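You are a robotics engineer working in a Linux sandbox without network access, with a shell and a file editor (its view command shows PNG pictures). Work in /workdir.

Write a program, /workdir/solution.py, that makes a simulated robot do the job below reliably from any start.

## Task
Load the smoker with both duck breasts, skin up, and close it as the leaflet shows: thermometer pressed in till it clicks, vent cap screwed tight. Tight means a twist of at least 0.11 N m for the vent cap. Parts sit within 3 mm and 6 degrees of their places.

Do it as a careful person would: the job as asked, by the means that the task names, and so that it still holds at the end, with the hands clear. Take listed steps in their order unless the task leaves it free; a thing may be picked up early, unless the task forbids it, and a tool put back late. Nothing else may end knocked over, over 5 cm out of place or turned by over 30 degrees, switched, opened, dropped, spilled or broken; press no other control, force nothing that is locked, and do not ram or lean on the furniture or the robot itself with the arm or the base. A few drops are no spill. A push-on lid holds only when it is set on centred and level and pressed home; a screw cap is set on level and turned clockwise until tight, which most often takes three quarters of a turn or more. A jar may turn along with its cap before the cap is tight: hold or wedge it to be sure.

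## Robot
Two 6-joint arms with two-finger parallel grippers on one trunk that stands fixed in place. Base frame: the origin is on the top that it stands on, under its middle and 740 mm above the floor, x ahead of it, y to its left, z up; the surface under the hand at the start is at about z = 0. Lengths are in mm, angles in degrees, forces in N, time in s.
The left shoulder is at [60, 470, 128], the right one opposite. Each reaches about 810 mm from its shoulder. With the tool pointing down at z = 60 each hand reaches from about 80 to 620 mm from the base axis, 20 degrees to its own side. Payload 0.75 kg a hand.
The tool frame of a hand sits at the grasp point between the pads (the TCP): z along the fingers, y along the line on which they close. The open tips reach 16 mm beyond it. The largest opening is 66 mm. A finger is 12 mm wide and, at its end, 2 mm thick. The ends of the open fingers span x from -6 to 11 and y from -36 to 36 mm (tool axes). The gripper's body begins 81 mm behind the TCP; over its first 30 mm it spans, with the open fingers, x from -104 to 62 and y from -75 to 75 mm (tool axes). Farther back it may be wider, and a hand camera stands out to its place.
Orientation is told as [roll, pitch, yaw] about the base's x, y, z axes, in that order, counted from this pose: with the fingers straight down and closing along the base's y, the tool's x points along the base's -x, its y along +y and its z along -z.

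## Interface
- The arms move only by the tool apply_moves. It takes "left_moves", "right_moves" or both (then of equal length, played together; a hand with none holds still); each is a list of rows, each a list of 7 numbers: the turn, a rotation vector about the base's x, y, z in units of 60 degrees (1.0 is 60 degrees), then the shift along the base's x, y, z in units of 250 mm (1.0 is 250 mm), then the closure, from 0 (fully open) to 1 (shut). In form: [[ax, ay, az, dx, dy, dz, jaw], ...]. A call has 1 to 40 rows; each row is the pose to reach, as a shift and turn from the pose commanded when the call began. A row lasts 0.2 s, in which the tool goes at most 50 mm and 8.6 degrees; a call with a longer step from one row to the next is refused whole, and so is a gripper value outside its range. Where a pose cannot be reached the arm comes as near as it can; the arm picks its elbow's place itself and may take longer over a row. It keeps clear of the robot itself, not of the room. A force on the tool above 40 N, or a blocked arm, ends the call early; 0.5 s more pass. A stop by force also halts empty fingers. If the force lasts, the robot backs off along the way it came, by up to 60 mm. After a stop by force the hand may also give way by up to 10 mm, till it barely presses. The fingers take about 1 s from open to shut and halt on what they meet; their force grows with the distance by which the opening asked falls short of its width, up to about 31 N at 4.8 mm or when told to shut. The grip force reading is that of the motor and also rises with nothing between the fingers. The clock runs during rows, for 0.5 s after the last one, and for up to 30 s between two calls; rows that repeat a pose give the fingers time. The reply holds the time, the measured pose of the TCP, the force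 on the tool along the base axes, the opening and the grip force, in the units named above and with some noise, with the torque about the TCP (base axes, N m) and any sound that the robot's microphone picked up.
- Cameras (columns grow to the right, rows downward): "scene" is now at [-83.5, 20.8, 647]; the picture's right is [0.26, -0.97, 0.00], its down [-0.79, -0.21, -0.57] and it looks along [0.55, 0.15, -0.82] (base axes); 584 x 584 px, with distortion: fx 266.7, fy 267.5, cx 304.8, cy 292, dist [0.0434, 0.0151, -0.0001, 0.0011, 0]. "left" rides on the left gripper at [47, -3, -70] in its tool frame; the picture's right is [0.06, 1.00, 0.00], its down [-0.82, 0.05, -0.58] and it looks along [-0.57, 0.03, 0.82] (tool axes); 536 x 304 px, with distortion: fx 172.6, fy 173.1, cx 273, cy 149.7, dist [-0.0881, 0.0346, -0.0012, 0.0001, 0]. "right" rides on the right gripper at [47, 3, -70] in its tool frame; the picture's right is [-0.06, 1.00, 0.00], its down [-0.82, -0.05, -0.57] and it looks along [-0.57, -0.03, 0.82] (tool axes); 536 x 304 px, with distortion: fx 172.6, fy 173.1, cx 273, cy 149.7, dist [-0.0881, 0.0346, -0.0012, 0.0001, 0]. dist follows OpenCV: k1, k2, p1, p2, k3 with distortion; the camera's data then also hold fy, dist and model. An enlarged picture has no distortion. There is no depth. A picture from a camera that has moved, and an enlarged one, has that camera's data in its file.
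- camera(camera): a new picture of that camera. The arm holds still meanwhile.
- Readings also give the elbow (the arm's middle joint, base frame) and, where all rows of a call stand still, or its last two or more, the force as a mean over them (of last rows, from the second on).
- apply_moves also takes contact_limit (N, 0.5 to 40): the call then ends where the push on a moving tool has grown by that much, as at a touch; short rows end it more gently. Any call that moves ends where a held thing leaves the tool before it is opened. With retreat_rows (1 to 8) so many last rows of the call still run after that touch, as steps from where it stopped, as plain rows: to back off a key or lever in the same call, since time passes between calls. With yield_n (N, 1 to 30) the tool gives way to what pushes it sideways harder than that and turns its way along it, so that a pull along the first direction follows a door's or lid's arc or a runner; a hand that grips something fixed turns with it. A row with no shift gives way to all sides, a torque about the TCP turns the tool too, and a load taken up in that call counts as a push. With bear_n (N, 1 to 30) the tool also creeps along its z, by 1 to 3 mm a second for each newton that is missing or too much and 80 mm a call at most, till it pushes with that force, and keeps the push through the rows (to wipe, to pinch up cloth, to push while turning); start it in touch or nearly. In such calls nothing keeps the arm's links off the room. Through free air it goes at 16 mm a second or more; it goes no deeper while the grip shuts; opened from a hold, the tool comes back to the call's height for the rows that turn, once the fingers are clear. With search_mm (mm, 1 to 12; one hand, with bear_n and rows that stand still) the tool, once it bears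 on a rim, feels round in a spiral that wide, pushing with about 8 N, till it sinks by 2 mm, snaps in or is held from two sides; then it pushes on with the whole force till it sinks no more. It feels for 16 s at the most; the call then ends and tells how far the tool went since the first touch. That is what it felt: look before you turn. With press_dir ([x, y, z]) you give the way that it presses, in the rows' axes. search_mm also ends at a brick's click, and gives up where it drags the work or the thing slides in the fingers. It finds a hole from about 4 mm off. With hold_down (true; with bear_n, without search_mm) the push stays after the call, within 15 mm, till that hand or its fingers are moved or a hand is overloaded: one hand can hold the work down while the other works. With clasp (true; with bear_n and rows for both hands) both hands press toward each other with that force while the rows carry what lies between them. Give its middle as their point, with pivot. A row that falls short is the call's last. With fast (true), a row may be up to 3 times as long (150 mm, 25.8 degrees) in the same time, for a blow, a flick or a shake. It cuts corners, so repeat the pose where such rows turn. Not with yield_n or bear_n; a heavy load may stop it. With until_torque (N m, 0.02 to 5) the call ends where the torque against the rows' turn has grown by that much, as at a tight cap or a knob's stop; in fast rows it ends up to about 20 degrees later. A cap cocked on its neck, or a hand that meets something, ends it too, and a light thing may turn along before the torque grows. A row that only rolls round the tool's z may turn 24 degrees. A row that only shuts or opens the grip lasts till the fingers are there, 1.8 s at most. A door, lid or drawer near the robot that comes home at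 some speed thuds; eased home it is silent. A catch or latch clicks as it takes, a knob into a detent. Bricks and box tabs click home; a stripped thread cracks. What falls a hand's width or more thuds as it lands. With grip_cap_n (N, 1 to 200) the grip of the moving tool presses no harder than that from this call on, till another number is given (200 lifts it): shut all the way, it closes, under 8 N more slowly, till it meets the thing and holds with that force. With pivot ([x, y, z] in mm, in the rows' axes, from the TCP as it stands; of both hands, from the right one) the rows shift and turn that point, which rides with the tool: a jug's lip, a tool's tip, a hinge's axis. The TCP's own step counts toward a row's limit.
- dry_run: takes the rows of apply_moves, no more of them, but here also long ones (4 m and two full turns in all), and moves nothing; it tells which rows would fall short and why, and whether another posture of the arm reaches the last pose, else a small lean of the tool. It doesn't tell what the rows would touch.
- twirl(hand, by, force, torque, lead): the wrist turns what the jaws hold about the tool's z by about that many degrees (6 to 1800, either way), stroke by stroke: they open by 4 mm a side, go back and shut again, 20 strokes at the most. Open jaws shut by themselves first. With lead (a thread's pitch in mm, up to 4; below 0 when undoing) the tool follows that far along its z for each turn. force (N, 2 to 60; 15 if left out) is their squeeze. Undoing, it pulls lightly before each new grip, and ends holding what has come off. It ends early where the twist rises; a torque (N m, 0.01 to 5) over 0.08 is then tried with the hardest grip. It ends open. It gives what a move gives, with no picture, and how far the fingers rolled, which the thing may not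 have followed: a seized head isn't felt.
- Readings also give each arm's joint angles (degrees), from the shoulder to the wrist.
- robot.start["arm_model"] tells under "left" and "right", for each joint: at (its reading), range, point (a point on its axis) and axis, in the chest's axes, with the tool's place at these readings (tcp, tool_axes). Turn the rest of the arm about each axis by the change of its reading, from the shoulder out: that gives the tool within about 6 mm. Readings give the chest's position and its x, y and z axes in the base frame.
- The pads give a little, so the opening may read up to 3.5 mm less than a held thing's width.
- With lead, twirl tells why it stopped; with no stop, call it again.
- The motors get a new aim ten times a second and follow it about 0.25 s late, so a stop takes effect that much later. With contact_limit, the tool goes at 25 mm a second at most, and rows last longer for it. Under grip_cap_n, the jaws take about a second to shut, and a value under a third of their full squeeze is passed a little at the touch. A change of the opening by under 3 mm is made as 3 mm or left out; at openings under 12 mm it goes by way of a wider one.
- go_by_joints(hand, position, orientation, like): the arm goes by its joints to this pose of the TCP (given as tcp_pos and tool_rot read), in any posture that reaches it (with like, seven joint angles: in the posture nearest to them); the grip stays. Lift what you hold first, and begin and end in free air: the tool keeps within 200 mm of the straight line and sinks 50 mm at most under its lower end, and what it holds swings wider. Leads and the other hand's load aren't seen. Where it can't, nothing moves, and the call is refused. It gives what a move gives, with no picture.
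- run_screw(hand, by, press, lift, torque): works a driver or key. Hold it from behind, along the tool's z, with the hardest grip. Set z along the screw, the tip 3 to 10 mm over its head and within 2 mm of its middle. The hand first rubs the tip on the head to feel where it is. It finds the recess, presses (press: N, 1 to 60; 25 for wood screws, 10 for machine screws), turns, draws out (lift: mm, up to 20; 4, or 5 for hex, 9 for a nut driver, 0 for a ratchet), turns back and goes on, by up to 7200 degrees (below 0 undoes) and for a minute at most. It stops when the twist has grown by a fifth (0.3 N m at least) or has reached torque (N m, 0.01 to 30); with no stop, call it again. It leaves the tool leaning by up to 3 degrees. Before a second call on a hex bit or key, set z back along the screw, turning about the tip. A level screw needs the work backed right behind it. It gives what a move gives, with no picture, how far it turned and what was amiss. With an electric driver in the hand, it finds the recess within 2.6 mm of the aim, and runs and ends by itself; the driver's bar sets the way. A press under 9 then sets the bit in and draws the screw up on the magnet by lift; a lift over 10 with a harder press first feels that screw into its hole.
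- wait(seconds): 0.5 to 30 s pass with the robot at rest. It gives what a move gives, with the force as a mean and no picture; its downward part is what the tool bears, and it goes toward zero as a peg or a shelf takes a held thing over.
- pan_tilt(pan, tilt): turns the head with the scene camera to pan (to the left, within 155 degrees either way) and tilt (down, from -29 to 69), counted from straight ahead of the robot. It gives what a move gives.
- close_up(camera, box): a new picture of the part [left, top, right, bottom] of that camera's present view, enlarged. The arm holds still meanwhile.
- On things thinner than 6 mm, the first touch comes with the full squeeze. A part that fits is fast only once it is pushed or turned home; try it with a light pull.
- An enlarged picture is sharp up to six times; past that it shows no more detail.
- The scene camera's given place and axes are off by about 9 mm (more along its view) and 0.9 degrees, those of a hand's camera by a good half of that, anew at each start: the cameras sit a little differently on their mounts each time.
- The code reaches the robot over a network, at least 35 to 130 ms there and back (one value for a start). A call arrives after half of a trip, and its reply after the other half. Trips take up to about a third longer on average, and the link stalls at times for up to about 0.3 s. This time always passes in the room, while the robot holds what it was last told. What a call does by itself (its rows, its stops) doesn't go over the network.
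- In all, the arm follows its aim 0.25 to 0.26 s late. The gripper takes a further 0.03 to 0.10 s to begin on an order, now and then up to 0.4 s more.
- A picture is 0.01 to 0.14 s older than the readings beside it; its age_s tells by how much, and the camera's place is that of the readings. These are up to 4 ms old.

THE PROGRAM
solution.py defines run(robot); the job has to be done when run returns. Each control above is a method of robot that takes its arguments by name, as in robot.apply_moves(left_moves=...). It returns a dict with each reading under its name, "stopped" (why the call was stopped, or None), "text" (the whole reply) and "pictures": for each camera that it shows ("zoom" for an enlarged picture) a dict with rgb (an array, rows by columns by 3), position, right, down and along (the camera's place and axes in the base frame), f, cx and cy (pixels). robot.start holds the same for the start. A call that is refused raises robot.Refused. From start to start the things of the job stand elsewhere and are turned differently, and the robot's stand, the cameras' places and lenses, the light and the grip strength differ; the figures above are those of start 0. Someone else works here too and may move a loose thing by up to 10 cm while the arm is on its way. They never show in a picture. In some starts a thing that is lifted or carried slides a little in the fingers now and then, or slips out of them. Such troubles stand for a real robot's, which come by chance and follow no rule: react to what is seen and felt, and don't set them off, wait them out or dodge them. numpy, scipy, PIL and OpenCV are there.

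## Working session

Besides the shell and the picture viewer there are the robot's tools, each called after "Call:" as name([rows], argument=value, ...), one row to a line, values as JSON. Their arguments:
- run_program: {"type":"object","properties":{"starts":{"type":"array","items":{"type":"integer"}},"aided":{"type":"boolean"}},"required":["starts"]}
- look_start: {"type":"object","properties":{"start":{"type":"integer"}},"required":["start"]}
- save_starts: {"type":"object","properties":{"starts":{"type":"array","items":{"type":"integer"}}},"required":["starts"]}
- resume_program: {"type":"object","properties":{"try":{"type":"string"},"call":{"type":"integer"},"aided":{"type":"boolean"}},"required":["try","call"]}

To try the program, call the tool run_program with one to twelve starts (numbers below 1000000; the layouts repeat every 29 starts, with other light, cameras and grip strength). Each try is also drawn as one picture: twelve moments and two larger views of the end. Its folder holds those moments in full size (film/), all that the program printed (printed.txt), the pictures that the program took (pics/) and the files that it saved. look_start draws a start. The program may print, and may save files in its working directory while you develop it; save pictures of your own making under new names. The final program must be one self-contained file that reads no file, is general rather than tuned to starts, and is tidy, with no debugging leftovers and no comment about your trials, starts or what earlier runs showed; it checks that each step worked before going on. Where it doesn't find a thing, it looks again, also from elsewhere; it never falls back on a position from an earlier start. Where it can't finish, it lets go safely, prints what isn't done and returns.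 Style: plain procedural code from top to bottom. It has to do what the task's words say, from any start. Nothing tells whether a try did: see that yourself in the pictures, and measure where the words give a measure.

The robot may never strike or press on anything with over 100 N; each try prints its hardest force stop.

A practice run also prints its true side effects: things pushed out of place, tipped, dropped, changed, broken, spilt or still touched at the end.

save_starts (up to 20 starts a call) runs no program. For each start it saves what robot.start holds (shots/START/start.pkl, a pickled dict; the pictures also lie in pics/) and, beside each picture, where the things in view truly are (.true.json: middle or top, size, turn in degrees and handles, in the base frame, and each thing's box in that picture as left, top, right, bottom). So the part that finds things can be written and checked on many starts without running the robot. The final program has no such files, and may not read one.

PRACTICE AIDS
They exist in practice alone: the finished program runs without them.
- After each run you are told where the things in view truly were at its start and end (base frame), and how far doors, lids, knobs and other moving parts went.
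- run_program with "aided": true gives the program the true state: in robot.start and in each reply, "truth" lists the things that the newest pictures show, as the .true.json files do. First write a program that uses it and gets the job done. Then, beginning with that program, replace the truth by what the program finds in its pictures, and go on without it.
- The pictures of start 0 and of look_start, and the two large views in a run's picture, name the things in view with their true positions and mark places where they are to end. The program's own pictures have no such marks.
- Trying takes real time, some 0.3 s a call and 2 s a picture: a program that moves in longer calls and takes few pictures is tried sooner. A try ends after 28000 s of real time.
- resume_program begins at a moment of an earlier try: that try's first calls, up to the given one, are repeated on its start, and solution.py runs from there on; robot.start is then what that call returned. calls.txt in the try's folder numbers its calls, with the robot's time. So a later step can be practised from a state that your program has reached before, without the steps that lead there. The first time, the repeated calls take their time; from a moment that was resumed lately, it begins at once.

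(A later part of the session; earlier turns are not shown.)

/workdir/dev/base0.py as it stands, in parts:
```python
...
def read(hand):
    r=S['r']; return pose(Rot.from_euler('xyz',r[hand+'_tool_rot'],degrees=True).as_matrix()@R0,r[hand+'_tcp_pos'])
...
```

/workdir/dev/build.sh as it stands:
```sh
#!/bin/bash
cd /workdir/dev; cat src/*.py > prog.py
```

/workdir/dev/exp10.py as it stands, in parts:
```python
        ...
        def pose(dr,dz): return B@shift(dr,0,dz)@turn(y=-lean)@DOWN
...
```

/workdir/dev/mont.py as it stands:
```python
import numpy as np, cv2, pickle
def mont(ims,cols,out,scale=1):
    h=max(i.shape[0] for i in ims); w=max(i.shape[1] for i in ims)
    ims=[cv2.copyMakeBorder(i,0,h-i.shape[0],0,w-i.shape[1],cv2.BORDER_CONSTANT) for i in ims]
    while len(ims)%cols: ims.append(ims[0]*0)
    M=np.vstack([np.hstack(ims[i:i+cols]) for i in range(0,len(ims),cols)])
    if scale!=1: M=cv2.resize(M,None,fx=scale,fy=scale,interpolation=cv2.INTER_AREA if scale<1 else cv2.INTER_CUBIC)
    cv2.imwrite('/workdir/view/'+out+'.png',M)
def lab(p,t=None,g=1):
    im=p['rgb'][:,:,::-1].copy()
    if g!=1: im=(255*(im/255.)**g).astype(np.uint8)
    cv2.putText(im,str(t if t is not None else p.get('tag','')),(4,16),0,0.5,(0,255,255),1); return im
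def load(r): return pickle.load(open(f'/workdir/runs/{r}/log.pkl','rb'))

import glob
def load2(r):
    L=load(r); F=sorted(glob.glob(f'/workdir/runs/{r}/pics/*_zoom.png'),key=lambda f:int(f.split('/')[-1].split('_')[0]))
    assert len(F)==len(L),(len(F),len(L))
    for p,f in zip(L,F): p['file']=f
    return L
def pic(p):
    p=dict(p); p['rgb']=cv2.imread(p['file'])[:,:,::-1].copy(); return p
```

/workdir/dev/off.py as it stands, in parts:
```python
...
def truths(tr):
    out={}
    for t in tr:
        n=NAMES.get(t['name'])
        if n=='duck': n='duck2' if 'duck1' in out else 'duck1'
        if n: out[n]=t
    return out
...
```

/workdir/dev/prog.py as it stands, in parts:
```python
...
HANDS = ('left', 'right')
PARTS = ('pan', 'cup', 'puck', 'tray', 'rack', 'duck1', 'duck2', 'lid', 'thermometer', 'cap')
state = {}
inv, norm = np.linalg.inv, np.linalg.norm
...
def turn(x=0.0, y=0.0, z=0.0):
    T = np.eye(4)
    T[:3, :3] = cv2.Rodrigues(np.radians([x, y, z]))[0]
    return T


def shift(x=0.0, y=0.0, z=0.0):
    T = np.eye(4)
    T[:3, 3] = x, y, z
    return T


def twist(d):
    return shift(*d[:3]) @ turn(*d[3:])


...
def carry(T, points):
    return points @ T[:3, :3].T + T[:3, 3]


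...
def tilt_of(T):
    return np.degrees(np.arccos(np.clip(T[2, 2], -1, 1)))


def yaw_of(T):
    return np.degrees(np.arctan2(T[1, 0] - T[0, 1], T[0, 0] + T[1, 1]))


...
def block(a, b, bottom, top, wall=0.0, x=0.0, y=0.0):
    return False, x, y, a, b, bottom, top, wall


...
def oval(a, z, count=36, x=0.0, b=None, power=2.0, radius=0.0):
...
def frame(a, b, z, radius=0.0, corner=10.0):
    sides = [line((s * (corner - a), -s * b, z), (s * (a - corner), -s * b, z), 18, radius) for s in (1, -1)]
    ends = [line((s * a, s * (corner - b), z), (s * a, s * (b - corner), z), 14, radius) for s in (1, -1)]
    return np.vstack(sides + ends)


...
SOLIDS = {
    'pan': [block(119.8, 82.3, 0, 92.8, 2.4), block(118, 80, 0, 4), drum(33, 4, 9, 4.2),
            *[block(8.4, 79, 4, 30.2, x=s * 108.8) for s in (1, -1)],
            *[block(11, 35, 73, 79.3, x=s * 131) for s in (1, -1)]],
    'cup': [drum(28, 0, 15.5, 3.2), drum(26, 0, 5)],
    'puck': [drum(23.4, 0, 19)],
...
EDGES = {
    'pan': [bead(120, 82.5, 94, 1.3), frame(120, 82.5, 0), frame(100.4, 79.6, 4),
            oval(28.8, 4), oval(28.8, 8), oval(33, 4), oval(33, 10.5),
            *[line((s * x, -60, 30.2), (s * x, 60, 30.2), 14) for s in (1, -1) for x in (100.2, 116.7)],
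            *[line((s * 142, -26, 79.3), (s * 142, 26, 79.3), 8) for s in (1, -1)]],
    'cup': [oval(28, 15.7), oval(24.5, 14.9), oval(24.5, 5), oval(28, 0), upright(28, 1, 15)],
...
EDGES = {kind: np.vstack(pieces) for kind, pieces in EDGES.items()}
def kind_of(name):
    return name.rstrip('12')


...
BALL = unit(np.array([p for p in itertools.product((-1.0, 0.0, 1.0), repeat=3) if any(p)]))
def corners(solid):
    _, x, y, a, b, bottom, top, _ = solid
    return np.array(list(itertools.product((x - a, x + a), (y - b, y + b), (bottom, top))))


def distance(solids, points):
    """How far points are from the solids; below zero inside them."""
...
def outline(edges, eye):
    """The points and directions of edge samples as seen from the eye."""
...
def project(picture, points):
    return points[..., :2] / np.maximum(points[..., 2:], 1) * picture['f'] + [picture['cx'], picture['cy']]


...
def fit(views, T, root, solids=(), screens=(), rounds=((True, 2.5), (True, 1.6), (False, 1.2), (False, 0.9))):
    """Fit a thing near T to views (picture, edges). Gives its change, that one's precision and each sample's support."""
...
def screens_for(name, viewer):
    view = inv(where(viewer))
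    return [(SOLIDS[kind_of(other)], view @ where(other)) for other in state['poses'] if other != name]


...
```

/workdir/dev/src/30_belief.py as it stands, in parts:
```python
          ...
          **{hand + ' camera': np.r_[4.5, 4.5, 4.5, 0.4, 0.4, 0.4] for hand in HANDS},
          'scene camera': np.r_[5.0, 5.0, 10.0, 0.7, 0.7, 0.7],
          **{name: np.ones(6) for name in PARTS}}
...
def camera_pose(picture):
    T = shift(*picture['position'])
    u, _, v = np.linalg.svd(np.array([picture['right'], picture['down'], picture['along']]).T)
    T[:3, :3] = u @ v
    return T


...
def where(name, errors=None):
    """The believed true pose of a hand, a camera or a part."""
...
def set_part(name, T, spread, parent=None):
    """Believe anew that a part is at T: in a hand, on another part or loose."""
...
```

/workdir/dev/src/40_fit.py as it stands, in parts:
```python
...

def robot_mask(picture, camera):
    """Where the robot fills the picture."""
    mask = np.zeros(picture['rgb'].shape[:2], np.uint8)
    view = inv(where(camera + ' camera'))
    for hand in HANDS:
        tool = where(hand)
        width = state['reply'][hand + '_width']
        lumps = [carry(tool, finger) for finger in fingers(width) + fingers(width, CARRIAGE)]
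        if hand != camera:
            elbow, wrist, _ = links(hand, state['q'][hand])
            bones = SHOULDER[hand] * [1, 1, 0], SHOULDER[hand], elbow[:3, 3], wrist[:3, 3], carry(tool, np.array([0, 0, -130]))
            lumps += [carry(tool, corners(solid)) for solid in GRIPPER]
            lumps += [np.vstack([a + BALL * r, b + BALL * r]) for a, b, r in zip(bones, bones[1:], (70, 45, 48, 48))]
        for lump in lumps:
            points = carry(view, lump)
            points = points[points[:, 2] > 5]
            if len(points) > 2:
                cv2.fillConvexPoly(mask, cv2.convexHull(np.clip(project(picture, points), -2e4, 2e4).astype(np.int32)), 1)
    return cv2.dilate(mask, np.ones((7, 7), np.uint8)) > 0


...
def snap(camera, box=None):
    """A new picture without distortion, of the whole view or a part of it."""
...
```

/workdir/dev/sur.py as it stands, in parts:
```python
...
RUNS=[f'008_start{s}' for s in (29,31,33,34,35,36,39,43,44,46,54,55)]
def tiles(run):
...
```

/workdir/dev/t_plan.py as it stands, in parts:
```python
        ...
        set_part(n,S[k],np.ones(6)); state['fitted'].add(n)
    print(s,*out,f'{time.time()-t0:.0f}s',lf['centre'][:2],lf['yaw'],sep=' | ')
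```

View /workdir/view/a.png

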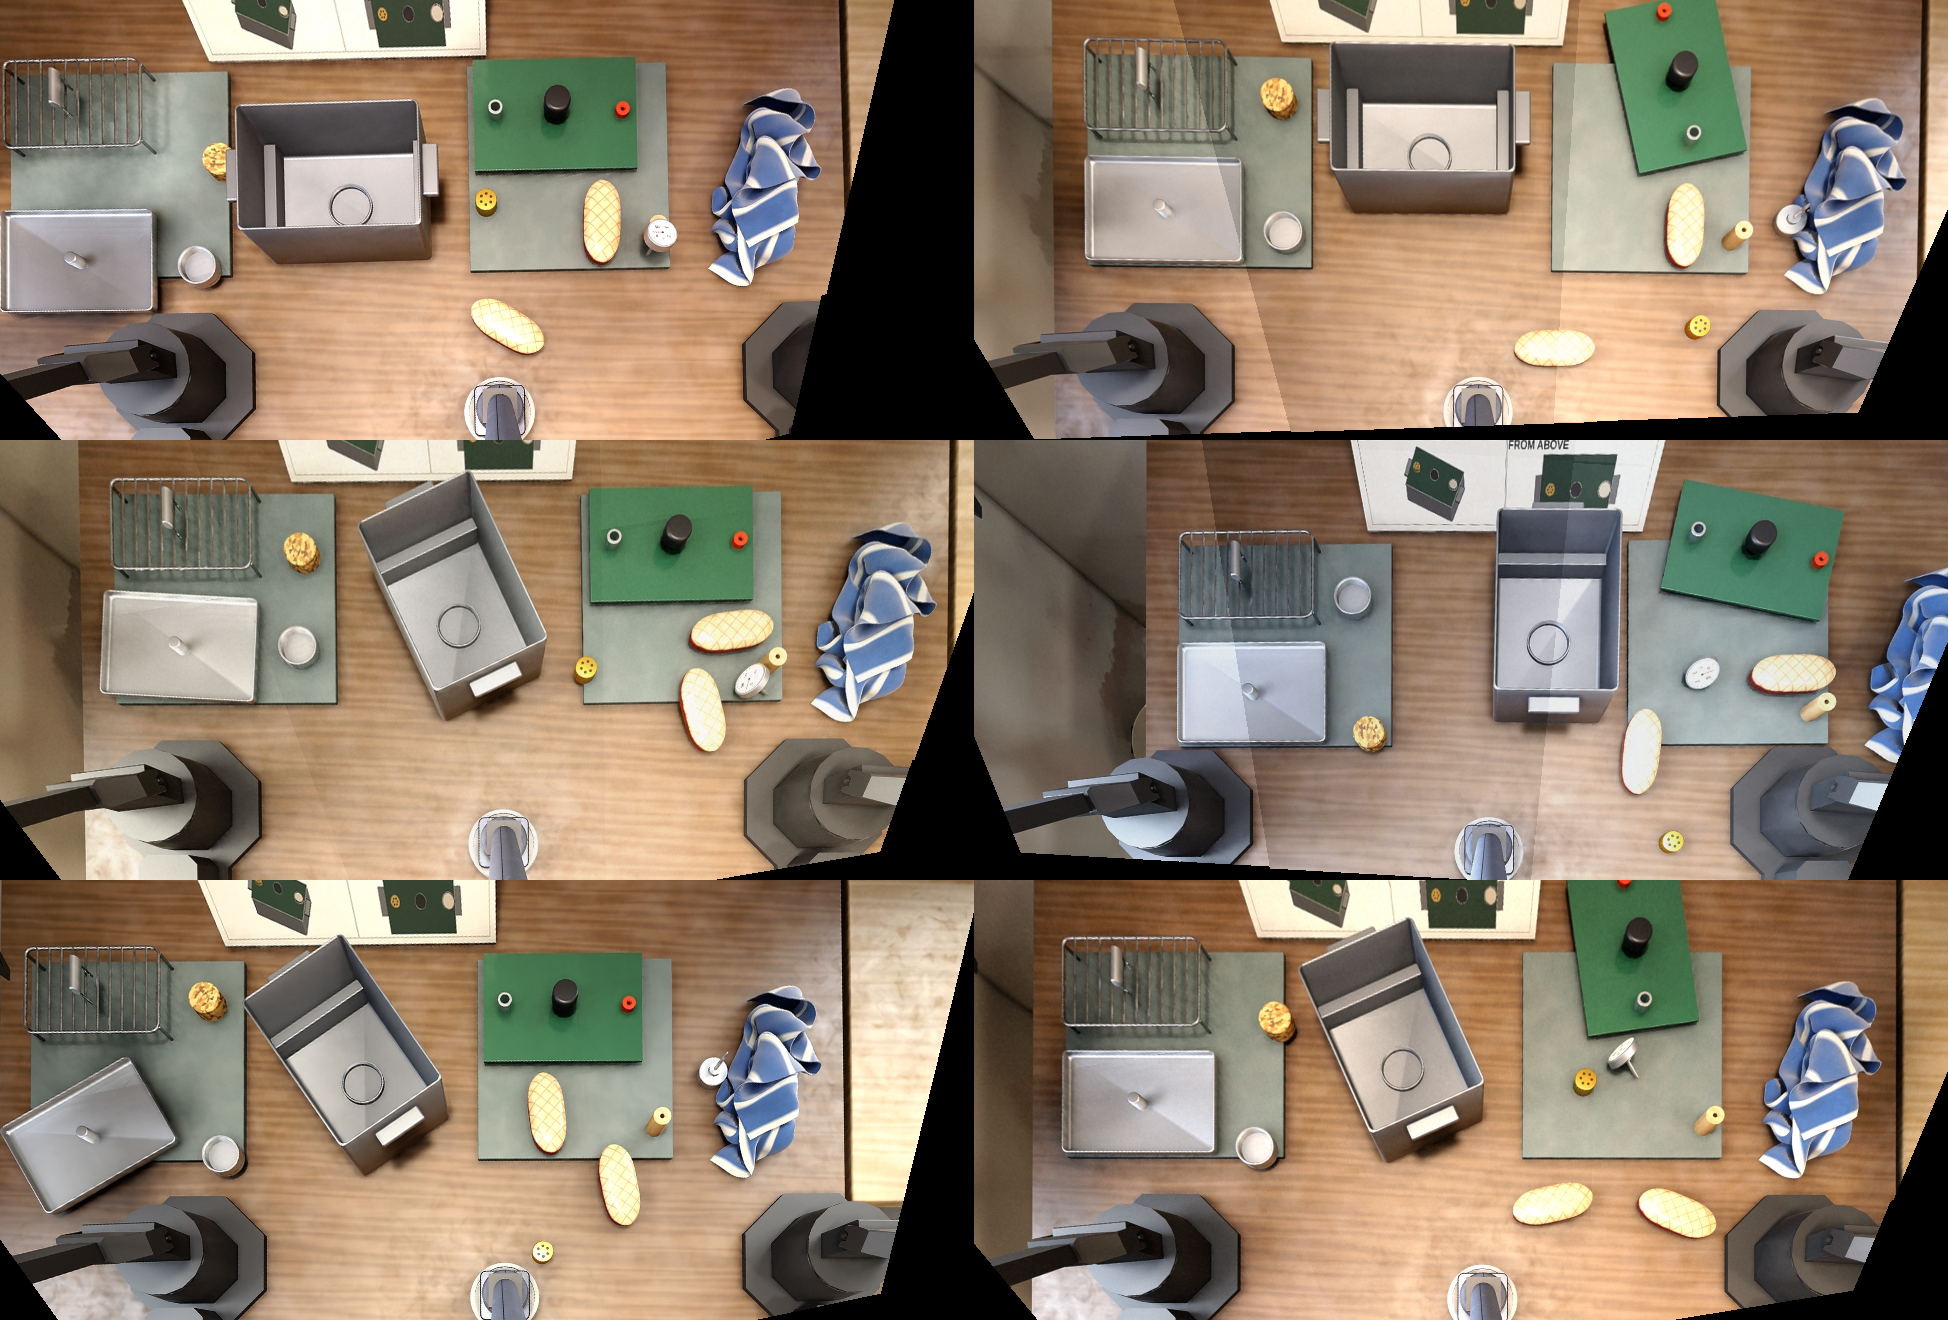

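```bash
cd /workdir/dev; cat > v1.py <<'EOF'
from sur import *
ims=[]
for kind in('thermometer','cap','cup','puck'):
  for r in RUNS:
    T,tr=tiles(r); t=truths(tr).get(kind)
    if t is None: ims.append(np.zeros((130,130,3),np.uint8)); continue
    c=np.array(t['centre'],float); p=min(T,key=lambda p:abs(project(p,carry(inv(camera_pose(p)),c))-292).max()); u=project(p,carry(inv(camera_pose(p)),c)); s=p['f']/carry(inv(camera_pose(p)),c)[2]
    im=cv2.resize(cv2.getRectSubPix(p['rgb'],(int(130*s),)*2,tuple(map(float,u))),(156,156),interpolation=cv2.INTER_CUBIC)[:,:,::-1].copy()
    cv2.putText(im,f"{int(r.split('start')[1])%29} t{t['tilt']} z{t['centre'][2]:.0f}",(2,12),0,.45,(0,0,255),1); ims.append(im)
mont(ims,12,'a')
EOF
python v1.py; python - <<'EOF'
import json
for k in range(29):
    t=json.load(open(f'/workdir/shots/{k}/pics/000_scene.true.json'))['things']
    print(k,[(x['name'].split()[-1][:5],x['tilt'],int(x['centre'][2])) for x in t if 'centre' in x and (x.get('tilt',0)>1 or 'therm' in x['name']) and 'leaf' not in x['name'] and 'towel' not in x['name']],end='; ')
EOF
```

```text
0 [('therm', 11, 34)]; 1 [('therm', 0, 35)]; 2 [('therm', 175, 27)]; 3 [('therm', 0, 35)]; 4 [('breas', 8, 19), ('therm', 61, 22)]; 5 [('breas', 8, 20), ('therm', 61, 22)]; 6 [('breas', 6, 18), ('therm', 180, 25)]; 7 [('therm', 61, 22)]; 8 [('therm', 0, 35)]; 9 [('therm', 0, 35)]; 10 [('cup', 11, 13), ('puck', 17, 15), ('therm', 0, 35)]; 11 [('therm', 0, 35)]; 12 [('therm', 0, 35)]; 13 [('therm', 0, 35)]; 14 [('puck', 19, 16), ('therm', 7, 34)]; 15 [('therm', 0, 35)]; 16 [('therm', 0, 35)]; 17 [('therm', 0, 35), ('cap', 30, 15)]; 18 [('therm', 62, 22)]; 19 [('breas', 18, 20), ('therm', 0, 35)]; 20 [('therm', 61, 22)]; 21 [('therm', 180, 25)]; 22 [('therm', 0, 35)]; 23 [('therm', 0, 35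)]; 24 [('therm', 0, 35)]; 25 [('cup', 15, 14), ('puck', 22, 17), ('lid', 4, 27), ('therm', 4, 35)]; 26 [('therm', 175, 27)]; 27 [('therm', 0, 35), ('cap', 30, 15)]; 28 [('therm', 0, 35)]; 
```

View /workdir/view/a.png

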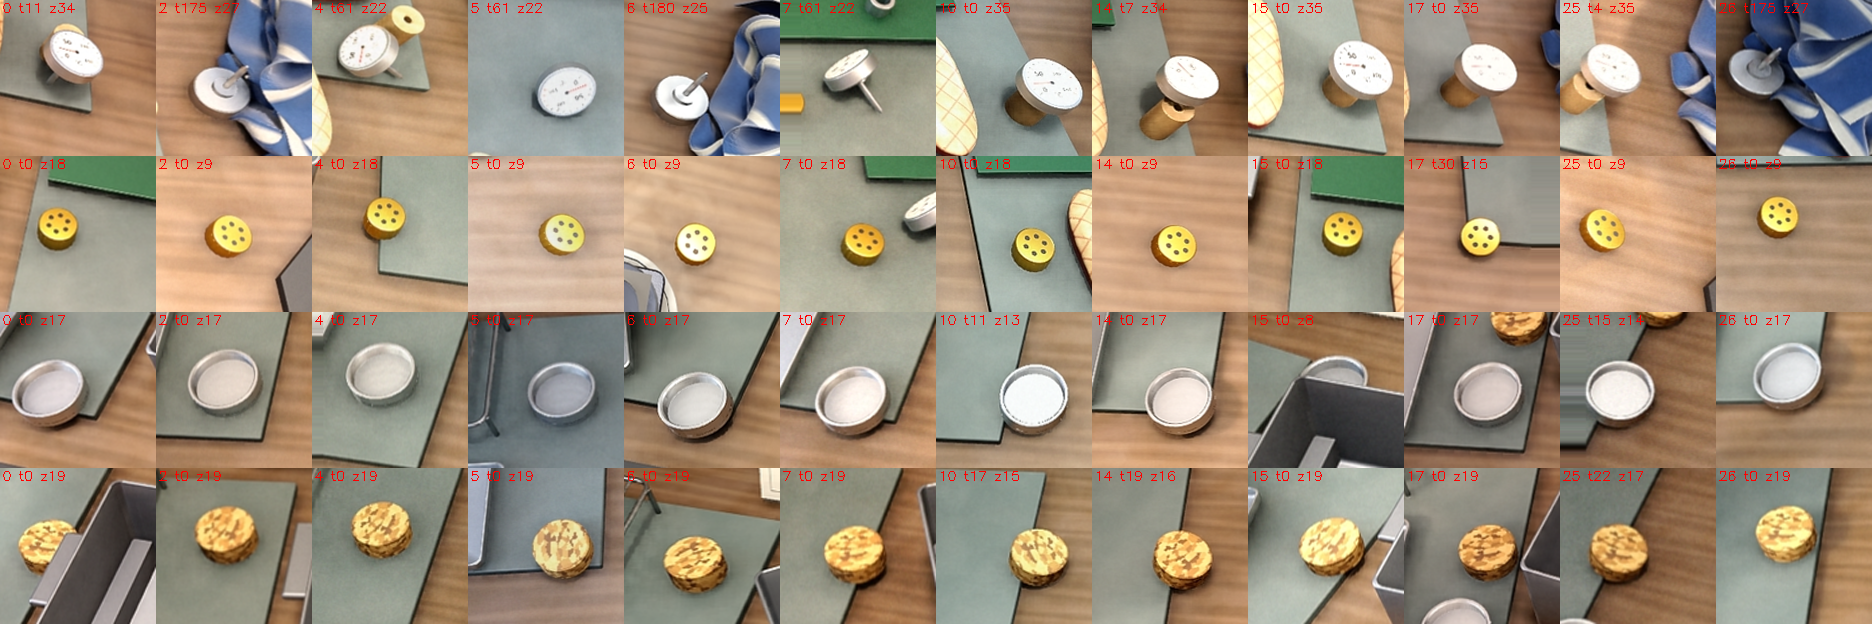

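```bash
cd /workdir/dev; cat > src/45_find.py <<'EOF'
# ---------------------------------------------------------------- finding parts

CELL = 2.0
GRID = np.stack(np.meshgrid(np.arange(-40, 680, CELL), np.arange(-720, 800, CELL), indexing='ij'), -1)
BOARD = 9.0
# Per kind: the height and the outline of its rim, the step of the search in yaw, its colour and that one's weight.
RIMS = {'pan': (93, frame(119, 81.5, 0), 2, 'grey', 0.1), 'lid': (10, frame(120, 82.5, 0), 2, 'green', 0.6),
        'tray': (12, frame(112, 74.3, 0), 2, 'grey', 0.1), 'rack': (24, EDGES['rack'][:128], 2, 'grey', 0.0),
        'duck': (14, oval(27.5, 0, 64, b=61, power=2.3), 6, 'light', 0.6), 'cup': (15, oval(26.7, 0), 180, 'grey', 0.2),
        'puck': (19, oval(23.4, 0), 180, 'yellow', 0.9), 'cap': (16, oval(15.8, 0), 180, 'yellow', 0.9),
        'thermometer': (30, oval(22, 0), 180, 'white', 1.0), 'holder': (34, oval(13, 0), 180, 'yellow', 0.5)}


def survey():
    """Enlarged pictures of the whole table from the head."""
    lens = state['lens']['scene']
    ends = np.array([(x, y, z) for x, z in ((-10, 0), (620, 70)) for y in (-680, 780)])
    pixels = np.clip(project(lens, carry(inv(where('scene camera')), ends)), 0, lens['rgb'].shape[1::-1])
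    size = 0.75 * lens['f']
    starts = [np.linspace(low, high - size, int((high - low) / (0.85 * size)) + 1) for low, high in zip(pixels.min(0), pixels.max(0))]
    return [snap('scene', [x, y, x + size, y + size]) for y in starts[1] for x in starts[0]]


def plan_view(pictures, camera, z, covers):
    """The pictures' log colours laid on the level z, and where they show neither the robot nor these clouds of points."""
    view = inv(where(camera + ' camera'))
    seen = carry(view, np.dstack([GRID, np.full(GRID.shape[:2], z)]))
    total, weight = np.zeros(seen.shape, np.float32), np.zeros(seen.shape[:2], np.float32)
    for picture in pictures:
        mask = robot_mask(picture, camera, covers)
        pixels = project(picture, seen).astype(np.float32)
        share = np.clip(np.minimum(pixels, mask.shape[::-1] - pixels - 1).min(2), 0, 40).astype(np.float32)
        share *= (seen[..., 2] > 40) & (cv2.remap(mask.astype(np.uint8), pixels, None, cv2.INTER_NEAREST) == 0)
        image = cv2.remap(np.log(cv2.blur(picture['rgb'], (2, 2)).astype(np.float32) + 20), pixels, None, cv2.INTER_LINEAR)
        both = (share > 0) & (weight > 0)
        if both.sum() > 100:
            image += np.median(total[both] / weight[both, None] - image[both], 0)
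        total += image * share[..., None]
        weight += share
    return total / np.maximum(weight, 1e-6)[..., None], weight > 0


def shade(image, colour):
    """How much of a colour there is in log colours."""
    r, g, b = np.moveaxis(image, -1, 0)
    return {'grey': -np.ptp(image, axis=-1), 'green': g - np.maximum(r, b), 'yellow': np.minimum(r, g) - b, 'red': r - g,
            'blue': b - r, 'light': g, 'white': image.min(-1)}[colour]


def sweep(kind, pictures, camera, z, covers):
    """The likeliest places of a kind's rim on the level z, as poses."""
    _, rim, yaw_step, colour, emphasis = RIMS[kind]
    image, known = plan_view(pictures, camera, z, covers)
    slopes = cv2.Sobel(image, -1, 0, 1, scale=1 / 8) + 1j * cv2.Sobel(image, -1, 1, 0, scale=1 / 8)
    field = (slopes ** 2).mean(2) * (cv2.erode(known.astype(np.uint8), np.ones((3, 3), np.uint8)) > 0)
    field = cv2.GaussianBlur(np.dstack([field.real, field.imag]) / (abs(field) + 0.03 ** 2)[..., None], (0, 0), 0.7).astype(np.float32)
    tint = shade(image, colour)
    tint = np.where(known, tint, np.median(tint[known]) if known.any() else 0).astype(np.float32)
    half = int(norm(rim[:, :2], axis=1).max() / CELL) + 8
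    layers = cv2.copyMakeBorder(np.dstack([field, tint]), *[half] * 4, cv2.BORDER_REPLICATE)
    best, yaws = np.full(known.shape, -np.inf), np.zeros(known.shape)
    for yaw in range(0, 180, yaw_step):
        cells = np.round(carry(turn(z=yaw), rim[:, :3])[:, :2] / CELL).astype(np.int32) + half
        across = -(carry(turn(z=yaw), rim[:, 3:6]) @ [1, 1j, 0]) ** 2
        stencil = np.zeros((2 * half + 1, 2 * half + 1, 3), np.float32)
        np.add.at(stencil, tuple(cells.T), np.c_[across.real, across.imag, 0 * across.real] / len(rim))
        inside = cv2.fillConvexPoly(np.zeros(stencil.shape[:2], np.uint8), cv2.convexHull(cells[:, ::-1].copy()), 1)
        around = cv2.dilate(inside, np.ones((13, 13), np.uint8)) - inside
        stencil[..., 2] = emphasis * (inside / inside.sum() - around / around.sum())
        score = cv2.matchTemplate(layers, stencil, cv2.TM_CCORR)
        best, yaws = np.maximum(best, score), np.where(score > best, yaw, yaws)
    places, best = [], np.where(cv2.dilate(known.astype(np.uint8), np.ones((25, 25), np.uint8)) > 0, best, -1)
    for _ in range(4):
        i = np.unravel_index(best.argmax(), best.shape)
        places.append((best[i], shift(*GRID[i], z) @ turn(z=yaws[i])))
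        best[norm(GRID - GRID[i], axis=2) < 30] = -1
    return places
EOF
python - <<'EOF'
s=open('src/40_fit.py').read()
s=s.replace('''def robot_mask(picture, camera):
    """Where the robot fills the picture."""
    mask = np.zeros(picture['rgb'].shape[:2], np.uint8)
    view = inv(where(camera + ' camera'))
    for hand in HANDS:
        tool = where(hand)
        width = state['reply'][hand + '_width']
        lumps = [carry(tool''','''def robot_mask(picture, camera, covers=()):
    """Where the robot, and these clouds of points, fill the picture."""
    mask, lumps = np.zeros(picture['rgb'].shape[:2], np.uint8), list(covers)
    view = inv(where(camera + ' camera'))
    for hand in HANDS:
        tool = where(hand)
        width = state['reply'][hand + '_width']
        lumps += [carry(tool''')
s=s.replace('''        for lump in lumps:
            points = carry(view, lump)
            points = points[points[:, 2] > 5]
            if len(points) > 2:
                cv2.fillConvexPoly(mask, cv2.convexHull(np.clip(project(picture, points), -2e4, 2e4).astype(np.int32)), 1)
''','''    for lump in lumps:
        points = carry(view, lump)
        points = points[points[:, 2] > 5]
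        if len(points) > 2:
            cv2.fillConvexPoly(mask, cv2.convexHull(np.clip(project(picture, points), -2e4, 2e4).astype(np.int32)), 1)
''')
open('src/40_fit.py','w').write(s)
EOF
./build.sh; cat > t_det.py <<'EOF'
from sur import *
ORDER=['pan','lid','tray','rack','duck1','duck2','cup','puck','cap','thermometer']
def cloud(kind,T): return carry(T,outline(EDGES[kind],(inv(T)@where('scene camera'))[:3,3])[0])
for r in RUNS:
    pics,tr=tiles(r); tr=truths(tr); covers=[carry(shift(x,y),BALL*[a,a,0]+[0,0,h]*(BALL[:,2:]>0)) for x,y,a,h in((0,0,58,60),(50,470,125,100),(50,-470,125,100))]; t0=time.time(); out=f"{int(r.split('start')[1])%29:2d}"
    for n in ORDER:
        k=kind_of(n); z=RIMS[k][0]+4.5*(k!='pan'); pl=sweep(k,pics,'scene',z,covers)
        cs=[np.array(t['centre'][:2]) for m,t in tr.items() if kind_of(m)==k]
        good=[min(norm(T[:2,3]-c) for c in cs)<38 if cs else False for s,T in pl]
        i=good.index(True) if any(good) else -1
        other=max([s for (s,T),g in zip(pl,good) if not g] or [0])
        out+=f" {n[:4]} {pl[i][0] if i>=0 else 0:.2f}/{other:.2f}{'' if i==0 else '!'+str(i)}"
        if i>=0: covers.append(cloud(k,shift(z=-RIMS[k][0])@pl[i][1]))
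    print(out,f'{time.time()-t0:.0f}s',flush=True)
EOF
python t_det.py
```

```text
 0 pan 0.93/0.62 lid 1.00/0.64 tray 0.61/0.63!1 rack 0.69/0.62 duck 1.16/0.74 duck 1.00/0.74 cup 0.78/0.52 puck 0.68/0.95!1 cap 1.41/0.49 ther 1.35/0.84 27s
 2 pan 0.90/0.69 lid 0.94/0.88 tray 0.90/0.63 rack 0.61/0.57 duck 1.06/0.73 duck 0.87/0.73 cup 0.75/0.59 puck 1.01/0.63 cap 1.04/0.71 ther 1.44/0.85 25s
 4 pan 0.79/0.70 lid 0.76/0.86!1 tray 0.78/0.60 rack 0.78/0.63 duck 1.17/0.69 duck 1.12/0.69 cup 0.69/0.56 puck 1.04/0.75 cap 1.29/0.57 ther 0.95/0.87 25s
 5 pan 0.90/0.70 lid 0.91/0.66 tray 0.89/0.65 rack 0.83/0.54 duck 1.19/0.64 duck 1.00/0.64 cup 0.80/0.59 puck 1.09/0.68 cap 1.08/0.54 ther 0.97/0.76 27s
 6 pan 0.84/0.66 lid 1.10/0.83 tray 0.68/0.66 rack 0.78/0.60 duck 1.16/0.77 duck 1.14/0.77 cup 0.86/0.55 puck 1.01/0.54 cap 0.96/0.68 ther 1.27/0.85 26s
 7 pan 0.95/0.72 lid 1.07/0.90 tray 0.88/0.67 rack 0.78/0.62 duck 1.16/0.72 duck 1.01/0.72 cup 0.81/0.50 puck 0.99/0.94 cap 1.46/0.63 ther 0.00/0.92!-1 26s
10 pan 0.81/0.63 lid 1.08/0.75 tray 0.93/0.68 rack 0.68/0.65 duck 1.19/0.69 duck 1.13/0.69 cup 0.87/0.60 puck 0.87/0.78 cap 1.40/0.88 ther 1.67/0.89 26s
14 pan 0.84/0.67 lid 1.15/0.77 tray 0.93/0.66 rack 0.77/0.61 duck 1.17/0.72 duck 1.09/0.72 cup 0.79/0.57 puck 0.86/0.61 cap 1.21/0.65 ther 1.53/0.85 26s
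15 pan 0.90/0.66 lid 0.74/0.65 tray 0.68/0.76!2 rack 0.75/0.55 duck 1.07/0.77 duck 1.05/0.77 cup 0.00/0.67!-1 puck 0.99/0.84 cap 1.39/0.63 ther 1.44/0.91 26s
17 pan 0.82/0.68 lid 1.11/0.81 tray 0.89/0.58 rack 0.78/0.61 duck 1.20/0.66 duck 1.17/0.66 cup 0.81/0.58 puck 1.08/0.68 cap 1.09/0.79 ther 1.68/0.87 26s
25 pan 0.72/0.58 lid 0.00/0.92!-1 tray 0.82/0.72 rack 0.65/0.63 duck 1.00/0.72 duck 0.97/0.72 cup 0.86/0.60 puck 0.90/0.58 cap 1.15/0.94 ther 1.28/0.81 22s
26 pan 0.91/0.70 lid 1.05/0.89 tray 0.88/0.66 rack 0.74/0.65 duck 1.27/0.72 duck 1.25/0.72 cup 0.85/0.54 puck 1.10/0.67 cap 1.28/0.76 ther 1.52/0.83 23s
```

```bash
cd /workdir/dev; cat > t_col.py <<'EOF'
from off import *
np.set_printoptions(precision=2)
D={}
for k in range(29):
    st=pickle.load(open(f'/workdir/shots/{k}/start.pkl','rb')); p=st['pictures']['scene']; tr=json.load(open(f'/workdir/shots/{k}/pics/000_scene.true.json'))['things']
    C=camera_pose(p); im=np.log(p['rgb'].astype(np.float32)+20); K=np.array([[p['f'],0,p['cx']],[0,p.get('fy',p['f']),p['cy']],[0,0,1]])
    def at(c,r):
        pts=np.array(c)+np.c_[np.random.uniform(-r,r,(60,2)),np.zeros(60)]; u=cv2.projectPoints(carry(inv(C),pts),np.zeros(3),np.zeros(3),K,np.array(p['dist']))[0][:,0].round().astype(int).clip(0,583)
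        return im[u[:,1],u[:,0]]
    pan=[t for t in tr if 'pan' in t['name']][0]; v={'table':at([110,pan['centre'][1]/2,0],60),'tablefar':at([560,pan['centre'][1]+260,0],20)}
    for t in tr:
        n=t['name']
        if 'centre' not in t or 'towel' in n and 0: continue
        c=np.array(t['centre'],float)
        if 'leaf' in n: v['leaflet']=at(c+[-45,0,-110],8); continue
        if 'board' in n: v['board']=at([c[0]+120,c[1]-115*np.sign(c[1]-pan['centre'][1]),9],10); continue
        if 'towel' in n: v['towel']=at(c,25); continue
        if 'pan' in n or 'rack' in n: continue
        v[n]=at(c+[0,0,t['size'][2]/2*(0 if 'lid' in n else 1)],55 if 'lid' in n or 'tray' in n else 7)
    for n,x in v.items(): D.setdefault(n,[]).append([np.median(shade(x,c)) for c in('grey','green','yellow','red','blue','white')]+[np.median(x.min(-1))-np.median(v['table'].min(-1))])
print('grey green yellow red blue white dwhite (p5,50,95)')
for n,x in D.items(): print(f'{n:16s}',' | '.join(' '.join(f'{v:.2f}' for v in c) for c in np.percentile(x,[7,50,93],axis=0).T))
EOF
python t_col.py
```

```text
grey green yellow red blue white dwhite (p5,50,95)
table            -0.44 -0.30 -0.17 | -0.21 -0.16 -0.10 | 0.08 0.14 0.23 | 0.10 0.16 0.21 | -0.44 -0.30 -0.16 | 4.73 4.91 5.18 | 0.00 0.00 0.00
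tablefar         -0.74 -0.55 -0.11 | -0.36 -0.29 -0.04 | 0.04 0.29 0.39 | 0.04 0.29 0.36 | -0.74 -0.55 -0.06 | 3.24 4.08 4.84 | -1.67 -0.78 -0.39
steel cup        -0.12 -0.04 -0.01 | -0.08 -0.03 -0.01 | -0.11 0.00 0.04 | -0.05 0.02 0.05 | -0.09 -0.02 0.11 | 4.66 5.10 5.43 | -0.60 0.15 0.39
oak chip puck    -1.10 -0.84 -0.18 | -0.38 -0.29 -0.02 | 0.07 0.54 0.72 | -0.01 0.29 0.38 | -1.10 -0.84 -0.07 | 3.95 4.41 4.87 | -1.01 -0.55 -0.15
drip tray        -0.14 -0.05 -0.02 | -0.07 -0.04 -0.02 | -0.11 -0.03 0.03 | -0.06 0.02 0.05 | -0.08 0.01 0.11 | 4.70 4.89 5.13 | -0.25 -0.04 0.23
duck breast      -0.57 -0.45 -0.34 | -0.23 -0.19 -0.11 | 0.19 0.26 0.34 | 0.11 0.19 0.23 | -0.57 -0.45 -0.34 | 4.90 5.05 5.25 | -0.12 0.12 0.35
smoker lid       -0.57 -0.49 -0.42 | 0.23 0.31 0.38 | -0.34 -0.16 -0.04 | -0.57 -0.49 -0.42 | 0.04 0.16 0.34 | 3.80 4.02 4.31 | -1.05 -0.90 -0.65
dial thermometer -0.32 -0.06 -0.02 | -0.20 -0.02 0.00 | -0.08 0.02 0.12 | -0.04 0.01 0.16 | -0.30 -0.03 0.08 | 4.27 5.40 5.58 | -0.68 0.20 0.75
vent cap         -1.11 -0.72 -0.42 | -0.27 -0.18 -0.06 | 0.24 0.59 0.87 | 0.06 0.18 0.27 | -1.11 -0.72 -0.42 | 4.06 4.65 4.95 | -1.03 -0.35 -0.01
towel            -0.48 -0.40 -0.31 | -0.31 -0.27 -0.24 | -0.48 -0.40 -0.31 | -0.18 -0.12 -0.08 | 0.31 0.40 0.48 | 4.20 4.38 4.69 | -0.65 -0.49 -0.29
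board            -0.45 -0.11 -0.07 | -0.06 0.03 0.32 | -0.14 -0.02 0.16 | -0.37 -0.07 0.03 | -0.17 0.02 0.14 | 4.24 4.62 4.91 | -0.70 -0.27 -0.12
leaflet          -0.17 -0.10 -0.02 | -0.08 -0.05 0.00 | -0.01 0.06 0.11 | -0.00 0.05 0.08 | -0.17 -0.10 0.00 | 5.01 5.33 5.53 | 0.12 0.42 0.55
```

```bash
cd /workdir/dev; cat > src/45_find.py <<'EOF'
# ---------------------------------------------------------------- finding parts

CELL = 2.0
GRID = np.stack(np.meshgrid(np.arange(-40, 720, CELL), np.arange(-720, 800, CELL), indexing='ij'), -1)
BOARD = 9.0
ROBOT_PARTS = [(True, 0, 0, 50, 50, 0, 700, 0), *[(True, 50, y, 105, 105, 0, 130, 0) for y in (-470, 470)]]
LEAFLET = [block(45, 215, 0, 90, x=20), block(40, 215, 90, 180, x=45), block(30, 215, 180, 275, x=70)]
# Per kind: the height and the outline of its rim, the step of the search in yaw, its colour and that one's weight.
RIMS = {'pan': (93, frame(119, 81.5, 0), 3, 'grey', 0.1), 'lid': (10, frame(120, 82.5, 0), 3, 'green', 1.0),
        'tray': (12, frame(112, 74.3, 0), 3, 'grey', 0.1), 'rack': (24, EDGES['rack'][:128], 3, 'grey', 0.0),
        'duck': (14, oval(27.5, 0, 64, b=61, power=2.3), 9, 'light', 0.6), 'cup': (15, oval(26.7, 0), 180, 'grey', 0.1),
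        'puck': (19, oval(23.4, 0), 180, 'yellow', 0.6), 'cap': (16, oval(15.8, 0), 180, 'yellow', 0.6),
        'thermometer': (30, oval(22, 0), 180, 'white', 1.0), 'holder': (34, oval(13, 0), 180, 'light', 0.5),
        'leaflet': (0, frame(25, 210, 0), 180, 'white', 1.0)}
LEANS = {'cup': 14, 'puck': 18, 'cap': 26}


def survey():
    """Enlarged pictures of the whole table from the head."""
    lens = state['lens']['scene']
    ends = np.array([(x, y, z) for x, z in ((-10, 0), (620, 70)) for y in (-680, 780)])
    pixels = np.clip(project(lens, carry(inv(where('scene camera')), ends)), 0, lens['rgb'].shape[1::-1])
    size = 0.75 * lens['f']
    starts = [np.linspace(low, high - size, int((high - low) / (0.85 * size)) + 1) for low, high in zip(pixels.min(0), pixels.max(0))]
    return [snap('scene', [x, y, x + size, y + size]) for y in starts[1] for x in starts[0]]


def shade(image, colour):
    """How much of a colour there is in log colours."""
    r, g, b = np.moveaxis(image, -1, 0)
    ramps = {'grey': (0.25 - np.ptp(image, axis=-1)) / 0.15, 'green': (g - np.maximum(r, b) - 0.1) / 0.12,
             'yellow': (np.minimum(r, g) - b - 0.3) / 0.3, 'blue': (b - np.maximum(r, g) - 0.1) / 0.1, 'red': r - g}
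    return np.clip(ramps[colour], 0, 1) if colour in ramps else g if colour == 'light' else image.min(-1)


def plan_view(pictures, camera, z, covers=()):
    """The pictures' log colours laid on the level z, and where they show neither the robot, the towel nor the covers."""
    seen = carry(inv(where(camera + ' camera')), np.dstack([GRID, np.full(GRID.shape[:2], z)]))
    total, weight = np.zeros(seen.shape, np.float32), np.zeros(seen.shape[:2], np.float32)
    for picture in pictures:
        mask = robot_mask(picture, camera, covers)
        pixels = project(picture, seen).astype(np.float32)
        x, y = cv2.split(pixels)
        share = np.clip(np.minimum(np.minimum(x, mask.shape[1] - 1 - x), np.minimum(y, mask.shape[0] - 1 - y)), 0, 40)
        share *= (seen[..., 2] > 40) & (cv2.remap(mask.astype(np.uint8), x, y, cv2.INTER_NEAREST) == 0)
        image = cv2.remap(np.log(cv2.blur(picture['rgb'], (3, 3)).astype(np.float32) + 20), x, y, cv2.INTER_LINEAR)
        both = (share > 0) & (weight > 0)
        if both.sum() > 100:
            image += np.median(total[both] / weight[both, None] - image[both], 0)
        total += image * share[..., None]
        weight += share
    image = total / np.maximum(weight, 1e-6)[..., None]
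    towel = cv2.morphologyEx((shade(image, 'blue') > 0.5).astype(np.uint8), cv2.MORPH_OPEN, np.ones((3, 3), np.uint8))
    return image, (weight > 0) & (cv2.morphologyEx(towel, cv2.MORPH_CLOSE, np.ones((9, 9), np.uint8)) == 0)


def sweep(kind, image, known):
    """The likeliest places of a kind's rim in a plan view: (score, x and y, yaw)."""
    _, rim, yaw_step, colour, emphasis = RIMS[kind]
    slopes = cv2.Sobel(image, -1, 0, 1, scale=1 / 8) + 1j * cv2.Sobel(image, -1, 1, 0, scale=1 / 8)
    field = (slopes ** 2).mean(2) * cv2.erode(known.astype(np.uint8), np.ones((3, 3), np.uint8))
    field = np.dstack([field.real, field.imag]) / (abs(field) + 0.035 ** 2)[..., None]
    tint = shade(image, colour)
    layers = np.dstack([field, np.where(known, tint, np.median(tint[known]))]).astype(np.float32)
    stride = 2 if yaw_step < 180 else 1
    layers, grid = cv2.GaussianBlur(layers, (0, 0), 0.6 * stride)[::stride, ::stride], GRID[::stride, ::stride]
    half = int((norm(rim[:, :2], axis=1).max() + 16) / CELL / stride)
    layers = cv2.copyMakeBorder(layers, *[half] * 4, cv2.BORDER_REPLICATE)
    best, yaws = np.full(grid.shape[:2], -9.0), np.zeros(grid.shape[:2])
    for yaw in range(0, 180, yaw_step):
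        cells = np.round(carry(turn(z=yaw), rim[:, :3])[:, :2] / CELL / stride).astype(np.int32) + half
        across = -(carry(turn(z=yaw), rim[:, 3:6]) @ [1, 1j, 0]) ** 2
        stencil = np.zeros((2 * half + 1, 2 * half + 1, 3), np.float32)
        np.add.at(stencil, tuple(cells.T), np.c_[across.real, across.imag, 0 * across.real] / len(rim))
        inside = cv2.fillConvexPoly(np.zeros(stencil.shape[:2], np.uint8), cv2.convexHull(cells[:, ::-1].copy()), 1)
        around = cv2.dilate(inside, np.ones((3, 3), np.uint8), iterations=6 // stride) - inside
        stencil[..., 2] = emphasis * (inside / inside.sum() - around / around.sum())
        score = cv2.matchTemplate(layers, stencil, cv2.TM_CCORR)
        best, yaws = np.maximum(best, score), np.where(score > best, yaw, yaws)
    best[distance(ROBOT_PARTS, np.c_[grid.reshape(-1, 2), np.ones(best.size)]).reshape(best.shape) < 5] = -9
    places = []
    for _ in range(5):
        i = np.unravel_index(best.argmax(), best.shape)
        places.append((best[i], grid[i], yaws[i]))
        best[norm(grid - grid[i], axis=2) < 25] = -9
    return places


def attitudes(kind, yaw):
    """The ways in which a part may lie on a level top, with its rim's middle on the z axis: (pose, that middle's height)."""
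    middle = 44.4 if kind == 'thermometer' else RIMS[kind][0]
    ways = [(turn(z=yaw + flip), middle) for flip in (0, 180)[:1 + (kind == 'lid')]]
    if kind in LEANS:
        ways += [(turn(z=azimuth) @ turn(y=LEANS[kind]), middle) for azimuth in range(0, 360, 72)]
    if kind == 'thermometer':
        ways += [(turn(y=180), 5.3)] + [(turn(z=azimuth) @ turn(y=61), 21.8) for azimuth in range(0, 360, 30)]
    return [(way @ shift(z=-middle), height) for way, height in ways]


def slack(kind):
    """How little is known of a part's pose where it was first seen."""
    lean = {'pan': 0.15, 'lid': 2, 'tray': 2, 'rack': 2, 'holder': 1}.get(kind, 7)
    return np.array([5, 5, 4, lean, lean, 4 * (RIMS[kind][2] < 180) + 0.1])


def best_pose(name, pictures, camera, point, yaw, level):
    """Fit a part in all its attitudes along the line of sight to a point. Gives the best fit's worth and pose."""
    kind, eye, results = kind_of(name), where(camera + ' camera'), []
    root, screens, ray = np.diag(slack(kind)), screens_for(name, camera + ' camera'), point - eye[:3, 3]
    views = [(picture, EDGES[kind]) for picture in pictures if (abs(project(picture, carry(inv(eye), point)) - np.array(picture['rgb'].shape[1::-1]) / 2)
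             < np.array(picture['rgb'].shape[1::-1]) / 2 + 100 * (kind in ('pan', 'lid', 'tray', 'rack'))).all()]
    for way, height in attitudes(kind, yaw):
        T = shift(*eye[:3, 3] + ray * (level + height - eye[2, 3]) / ray[2]) @ way
        change, _, support = fit(views, inv(eye) @ T, root, SOLIDS[kind], screens, ((True, 2.0), (False, 1.3), (False, 1.0)))
        results.append(((support.sum() - 0.5 * change @ change) / (len(support) + 12), T @ twist(root @ change)))
    return max(results, key=lambda result: result[0])


def covers_for(name, camera):
    """Clouds of points on the known things that would be mistaken for a part."""
    eye = where(camera + ' camera')
    clouds = [carry(where(other), outline(EDGES[kind_of(other)], (inv(where(other)) @ eye)[:3, 3])[0]) for other in state['poses'] if other != name]
    return clouds + [carry(T, np.vstack([corners(solid) for solid in solids])) for solids, T in state['fixtures'].values()]


def detect(name, pictures, camera, level=BOARD / 2):
    """The worth and the pose of the best match for a part in pictures from one place."""
    z = RIMS[kind_of(name)][0] + level
    for picture in pictures:
        picture['mask'] = robot_mask(picture, camera)
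    places = sweep(kind_of(name), *plan_view(pictures, camera, z, covers_for(name, camera)))
    results = []
    for score, place, yaw in places:
        if score > places[0][0] - 0.25:
            worth, T = best_pose(name, pictures, camera, np.r_[place, z], yaw, level)
            results.append((worth + 0.5 * score, T, worth, score))
    return sorted(results, key=lambda result: -result[0])
EOF
sed -i '/^ROBOT_PARTS/d' src/60_plan.py; ./build.sh; cat > t_det.py <<'EOF'
from sur import *
ORDER=['pan','lid','tray','rack','duck1','duck2','cup','puck','cap','thermometer','holder']
ims=[]
for r in [RUNS[int(i)] for i in sys.argv[1:]] or RUNS:
    pics,TR=tiles(r); tr=truths(TR); t0=time.time(); out=f"{int(r.split('start')[1])%29:2d}"
    _,pl,_=sweep('leaflet',*plan_view(pics,'scene',0))[0]; state['fixtures']['leaflet']=LEAFLET,shift(*pl); out+=f" leaf{pl-[t['centre'][:2] for t in TR if 'leaf' in t['name']][0]}"
    for n in ORDER:
        k=kind_of(n); R=detect(n,pics,'scene',0 if k=='pan' else 4.5)
        if k=='holder': out+=f' hold {R[0][2]:.2f} {R[0][3]:.2f}'; continue
        ts=[t for m,t in tr.items() if kind_of(m)==k]
        def near(T): 
            t=min(ts,key=lambda t:norm(carry(T,np.array([0,0,t['size'][2]/2]))-t['centre'])); return norm(carry(T,np.array([0,0,t['size'][2]/2]))-t['centre']),t
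        good=[bool(ts) and near(x[1])[0]<30 for x in R]; other=max([x[0] for x,g in zip(R,good) if not g] or [0])
        T=R[0][1]; out+=f" {n[:4]}{'' if good[0] else '!!!'} {R[0][2]:.2f}+{R[0][3]:.2f}"+(f"/{other:.2f}" if other else '')
        if good[0]:
            t=near(T)[1]; dy=(yaw_of(T)-t['yaw']+180)%360-180
            if abs(tilt_of(T)-t['tilt'])>8: out+=f"(tilt {tilt_of(T):.0f} vs {t['tilt']})"
            if k=='lid' and abs(dy)>5: out+=f'(yaw {dy:.0f})'
            set_part(n,T,slack(k))
    print(out,f'{time.time()-t0:.0f}s',flush=True)
EOF
python t_det.py
```

```text
Traceback (most recent call last):
  File "/workdir/dev/t_det.py", line 6, in <module>
    _,pl,_=sweep('leaflet',*plan_view(pics,'scene',0))[0]; state['fixtures']['leaflet']=LEAFLET,shift(*pl); out+=f" leaf{pl-[t['centre'][:2] for t in TR if 'leaf' in t['name']][0]}"
                                                                                                                            ~~~~~~~~~~~~~~~~~~~~~~~~~~~~~~~~~~~~~~~~~~~~~~~~~~~~^^^
IndexError: list index out of range
```

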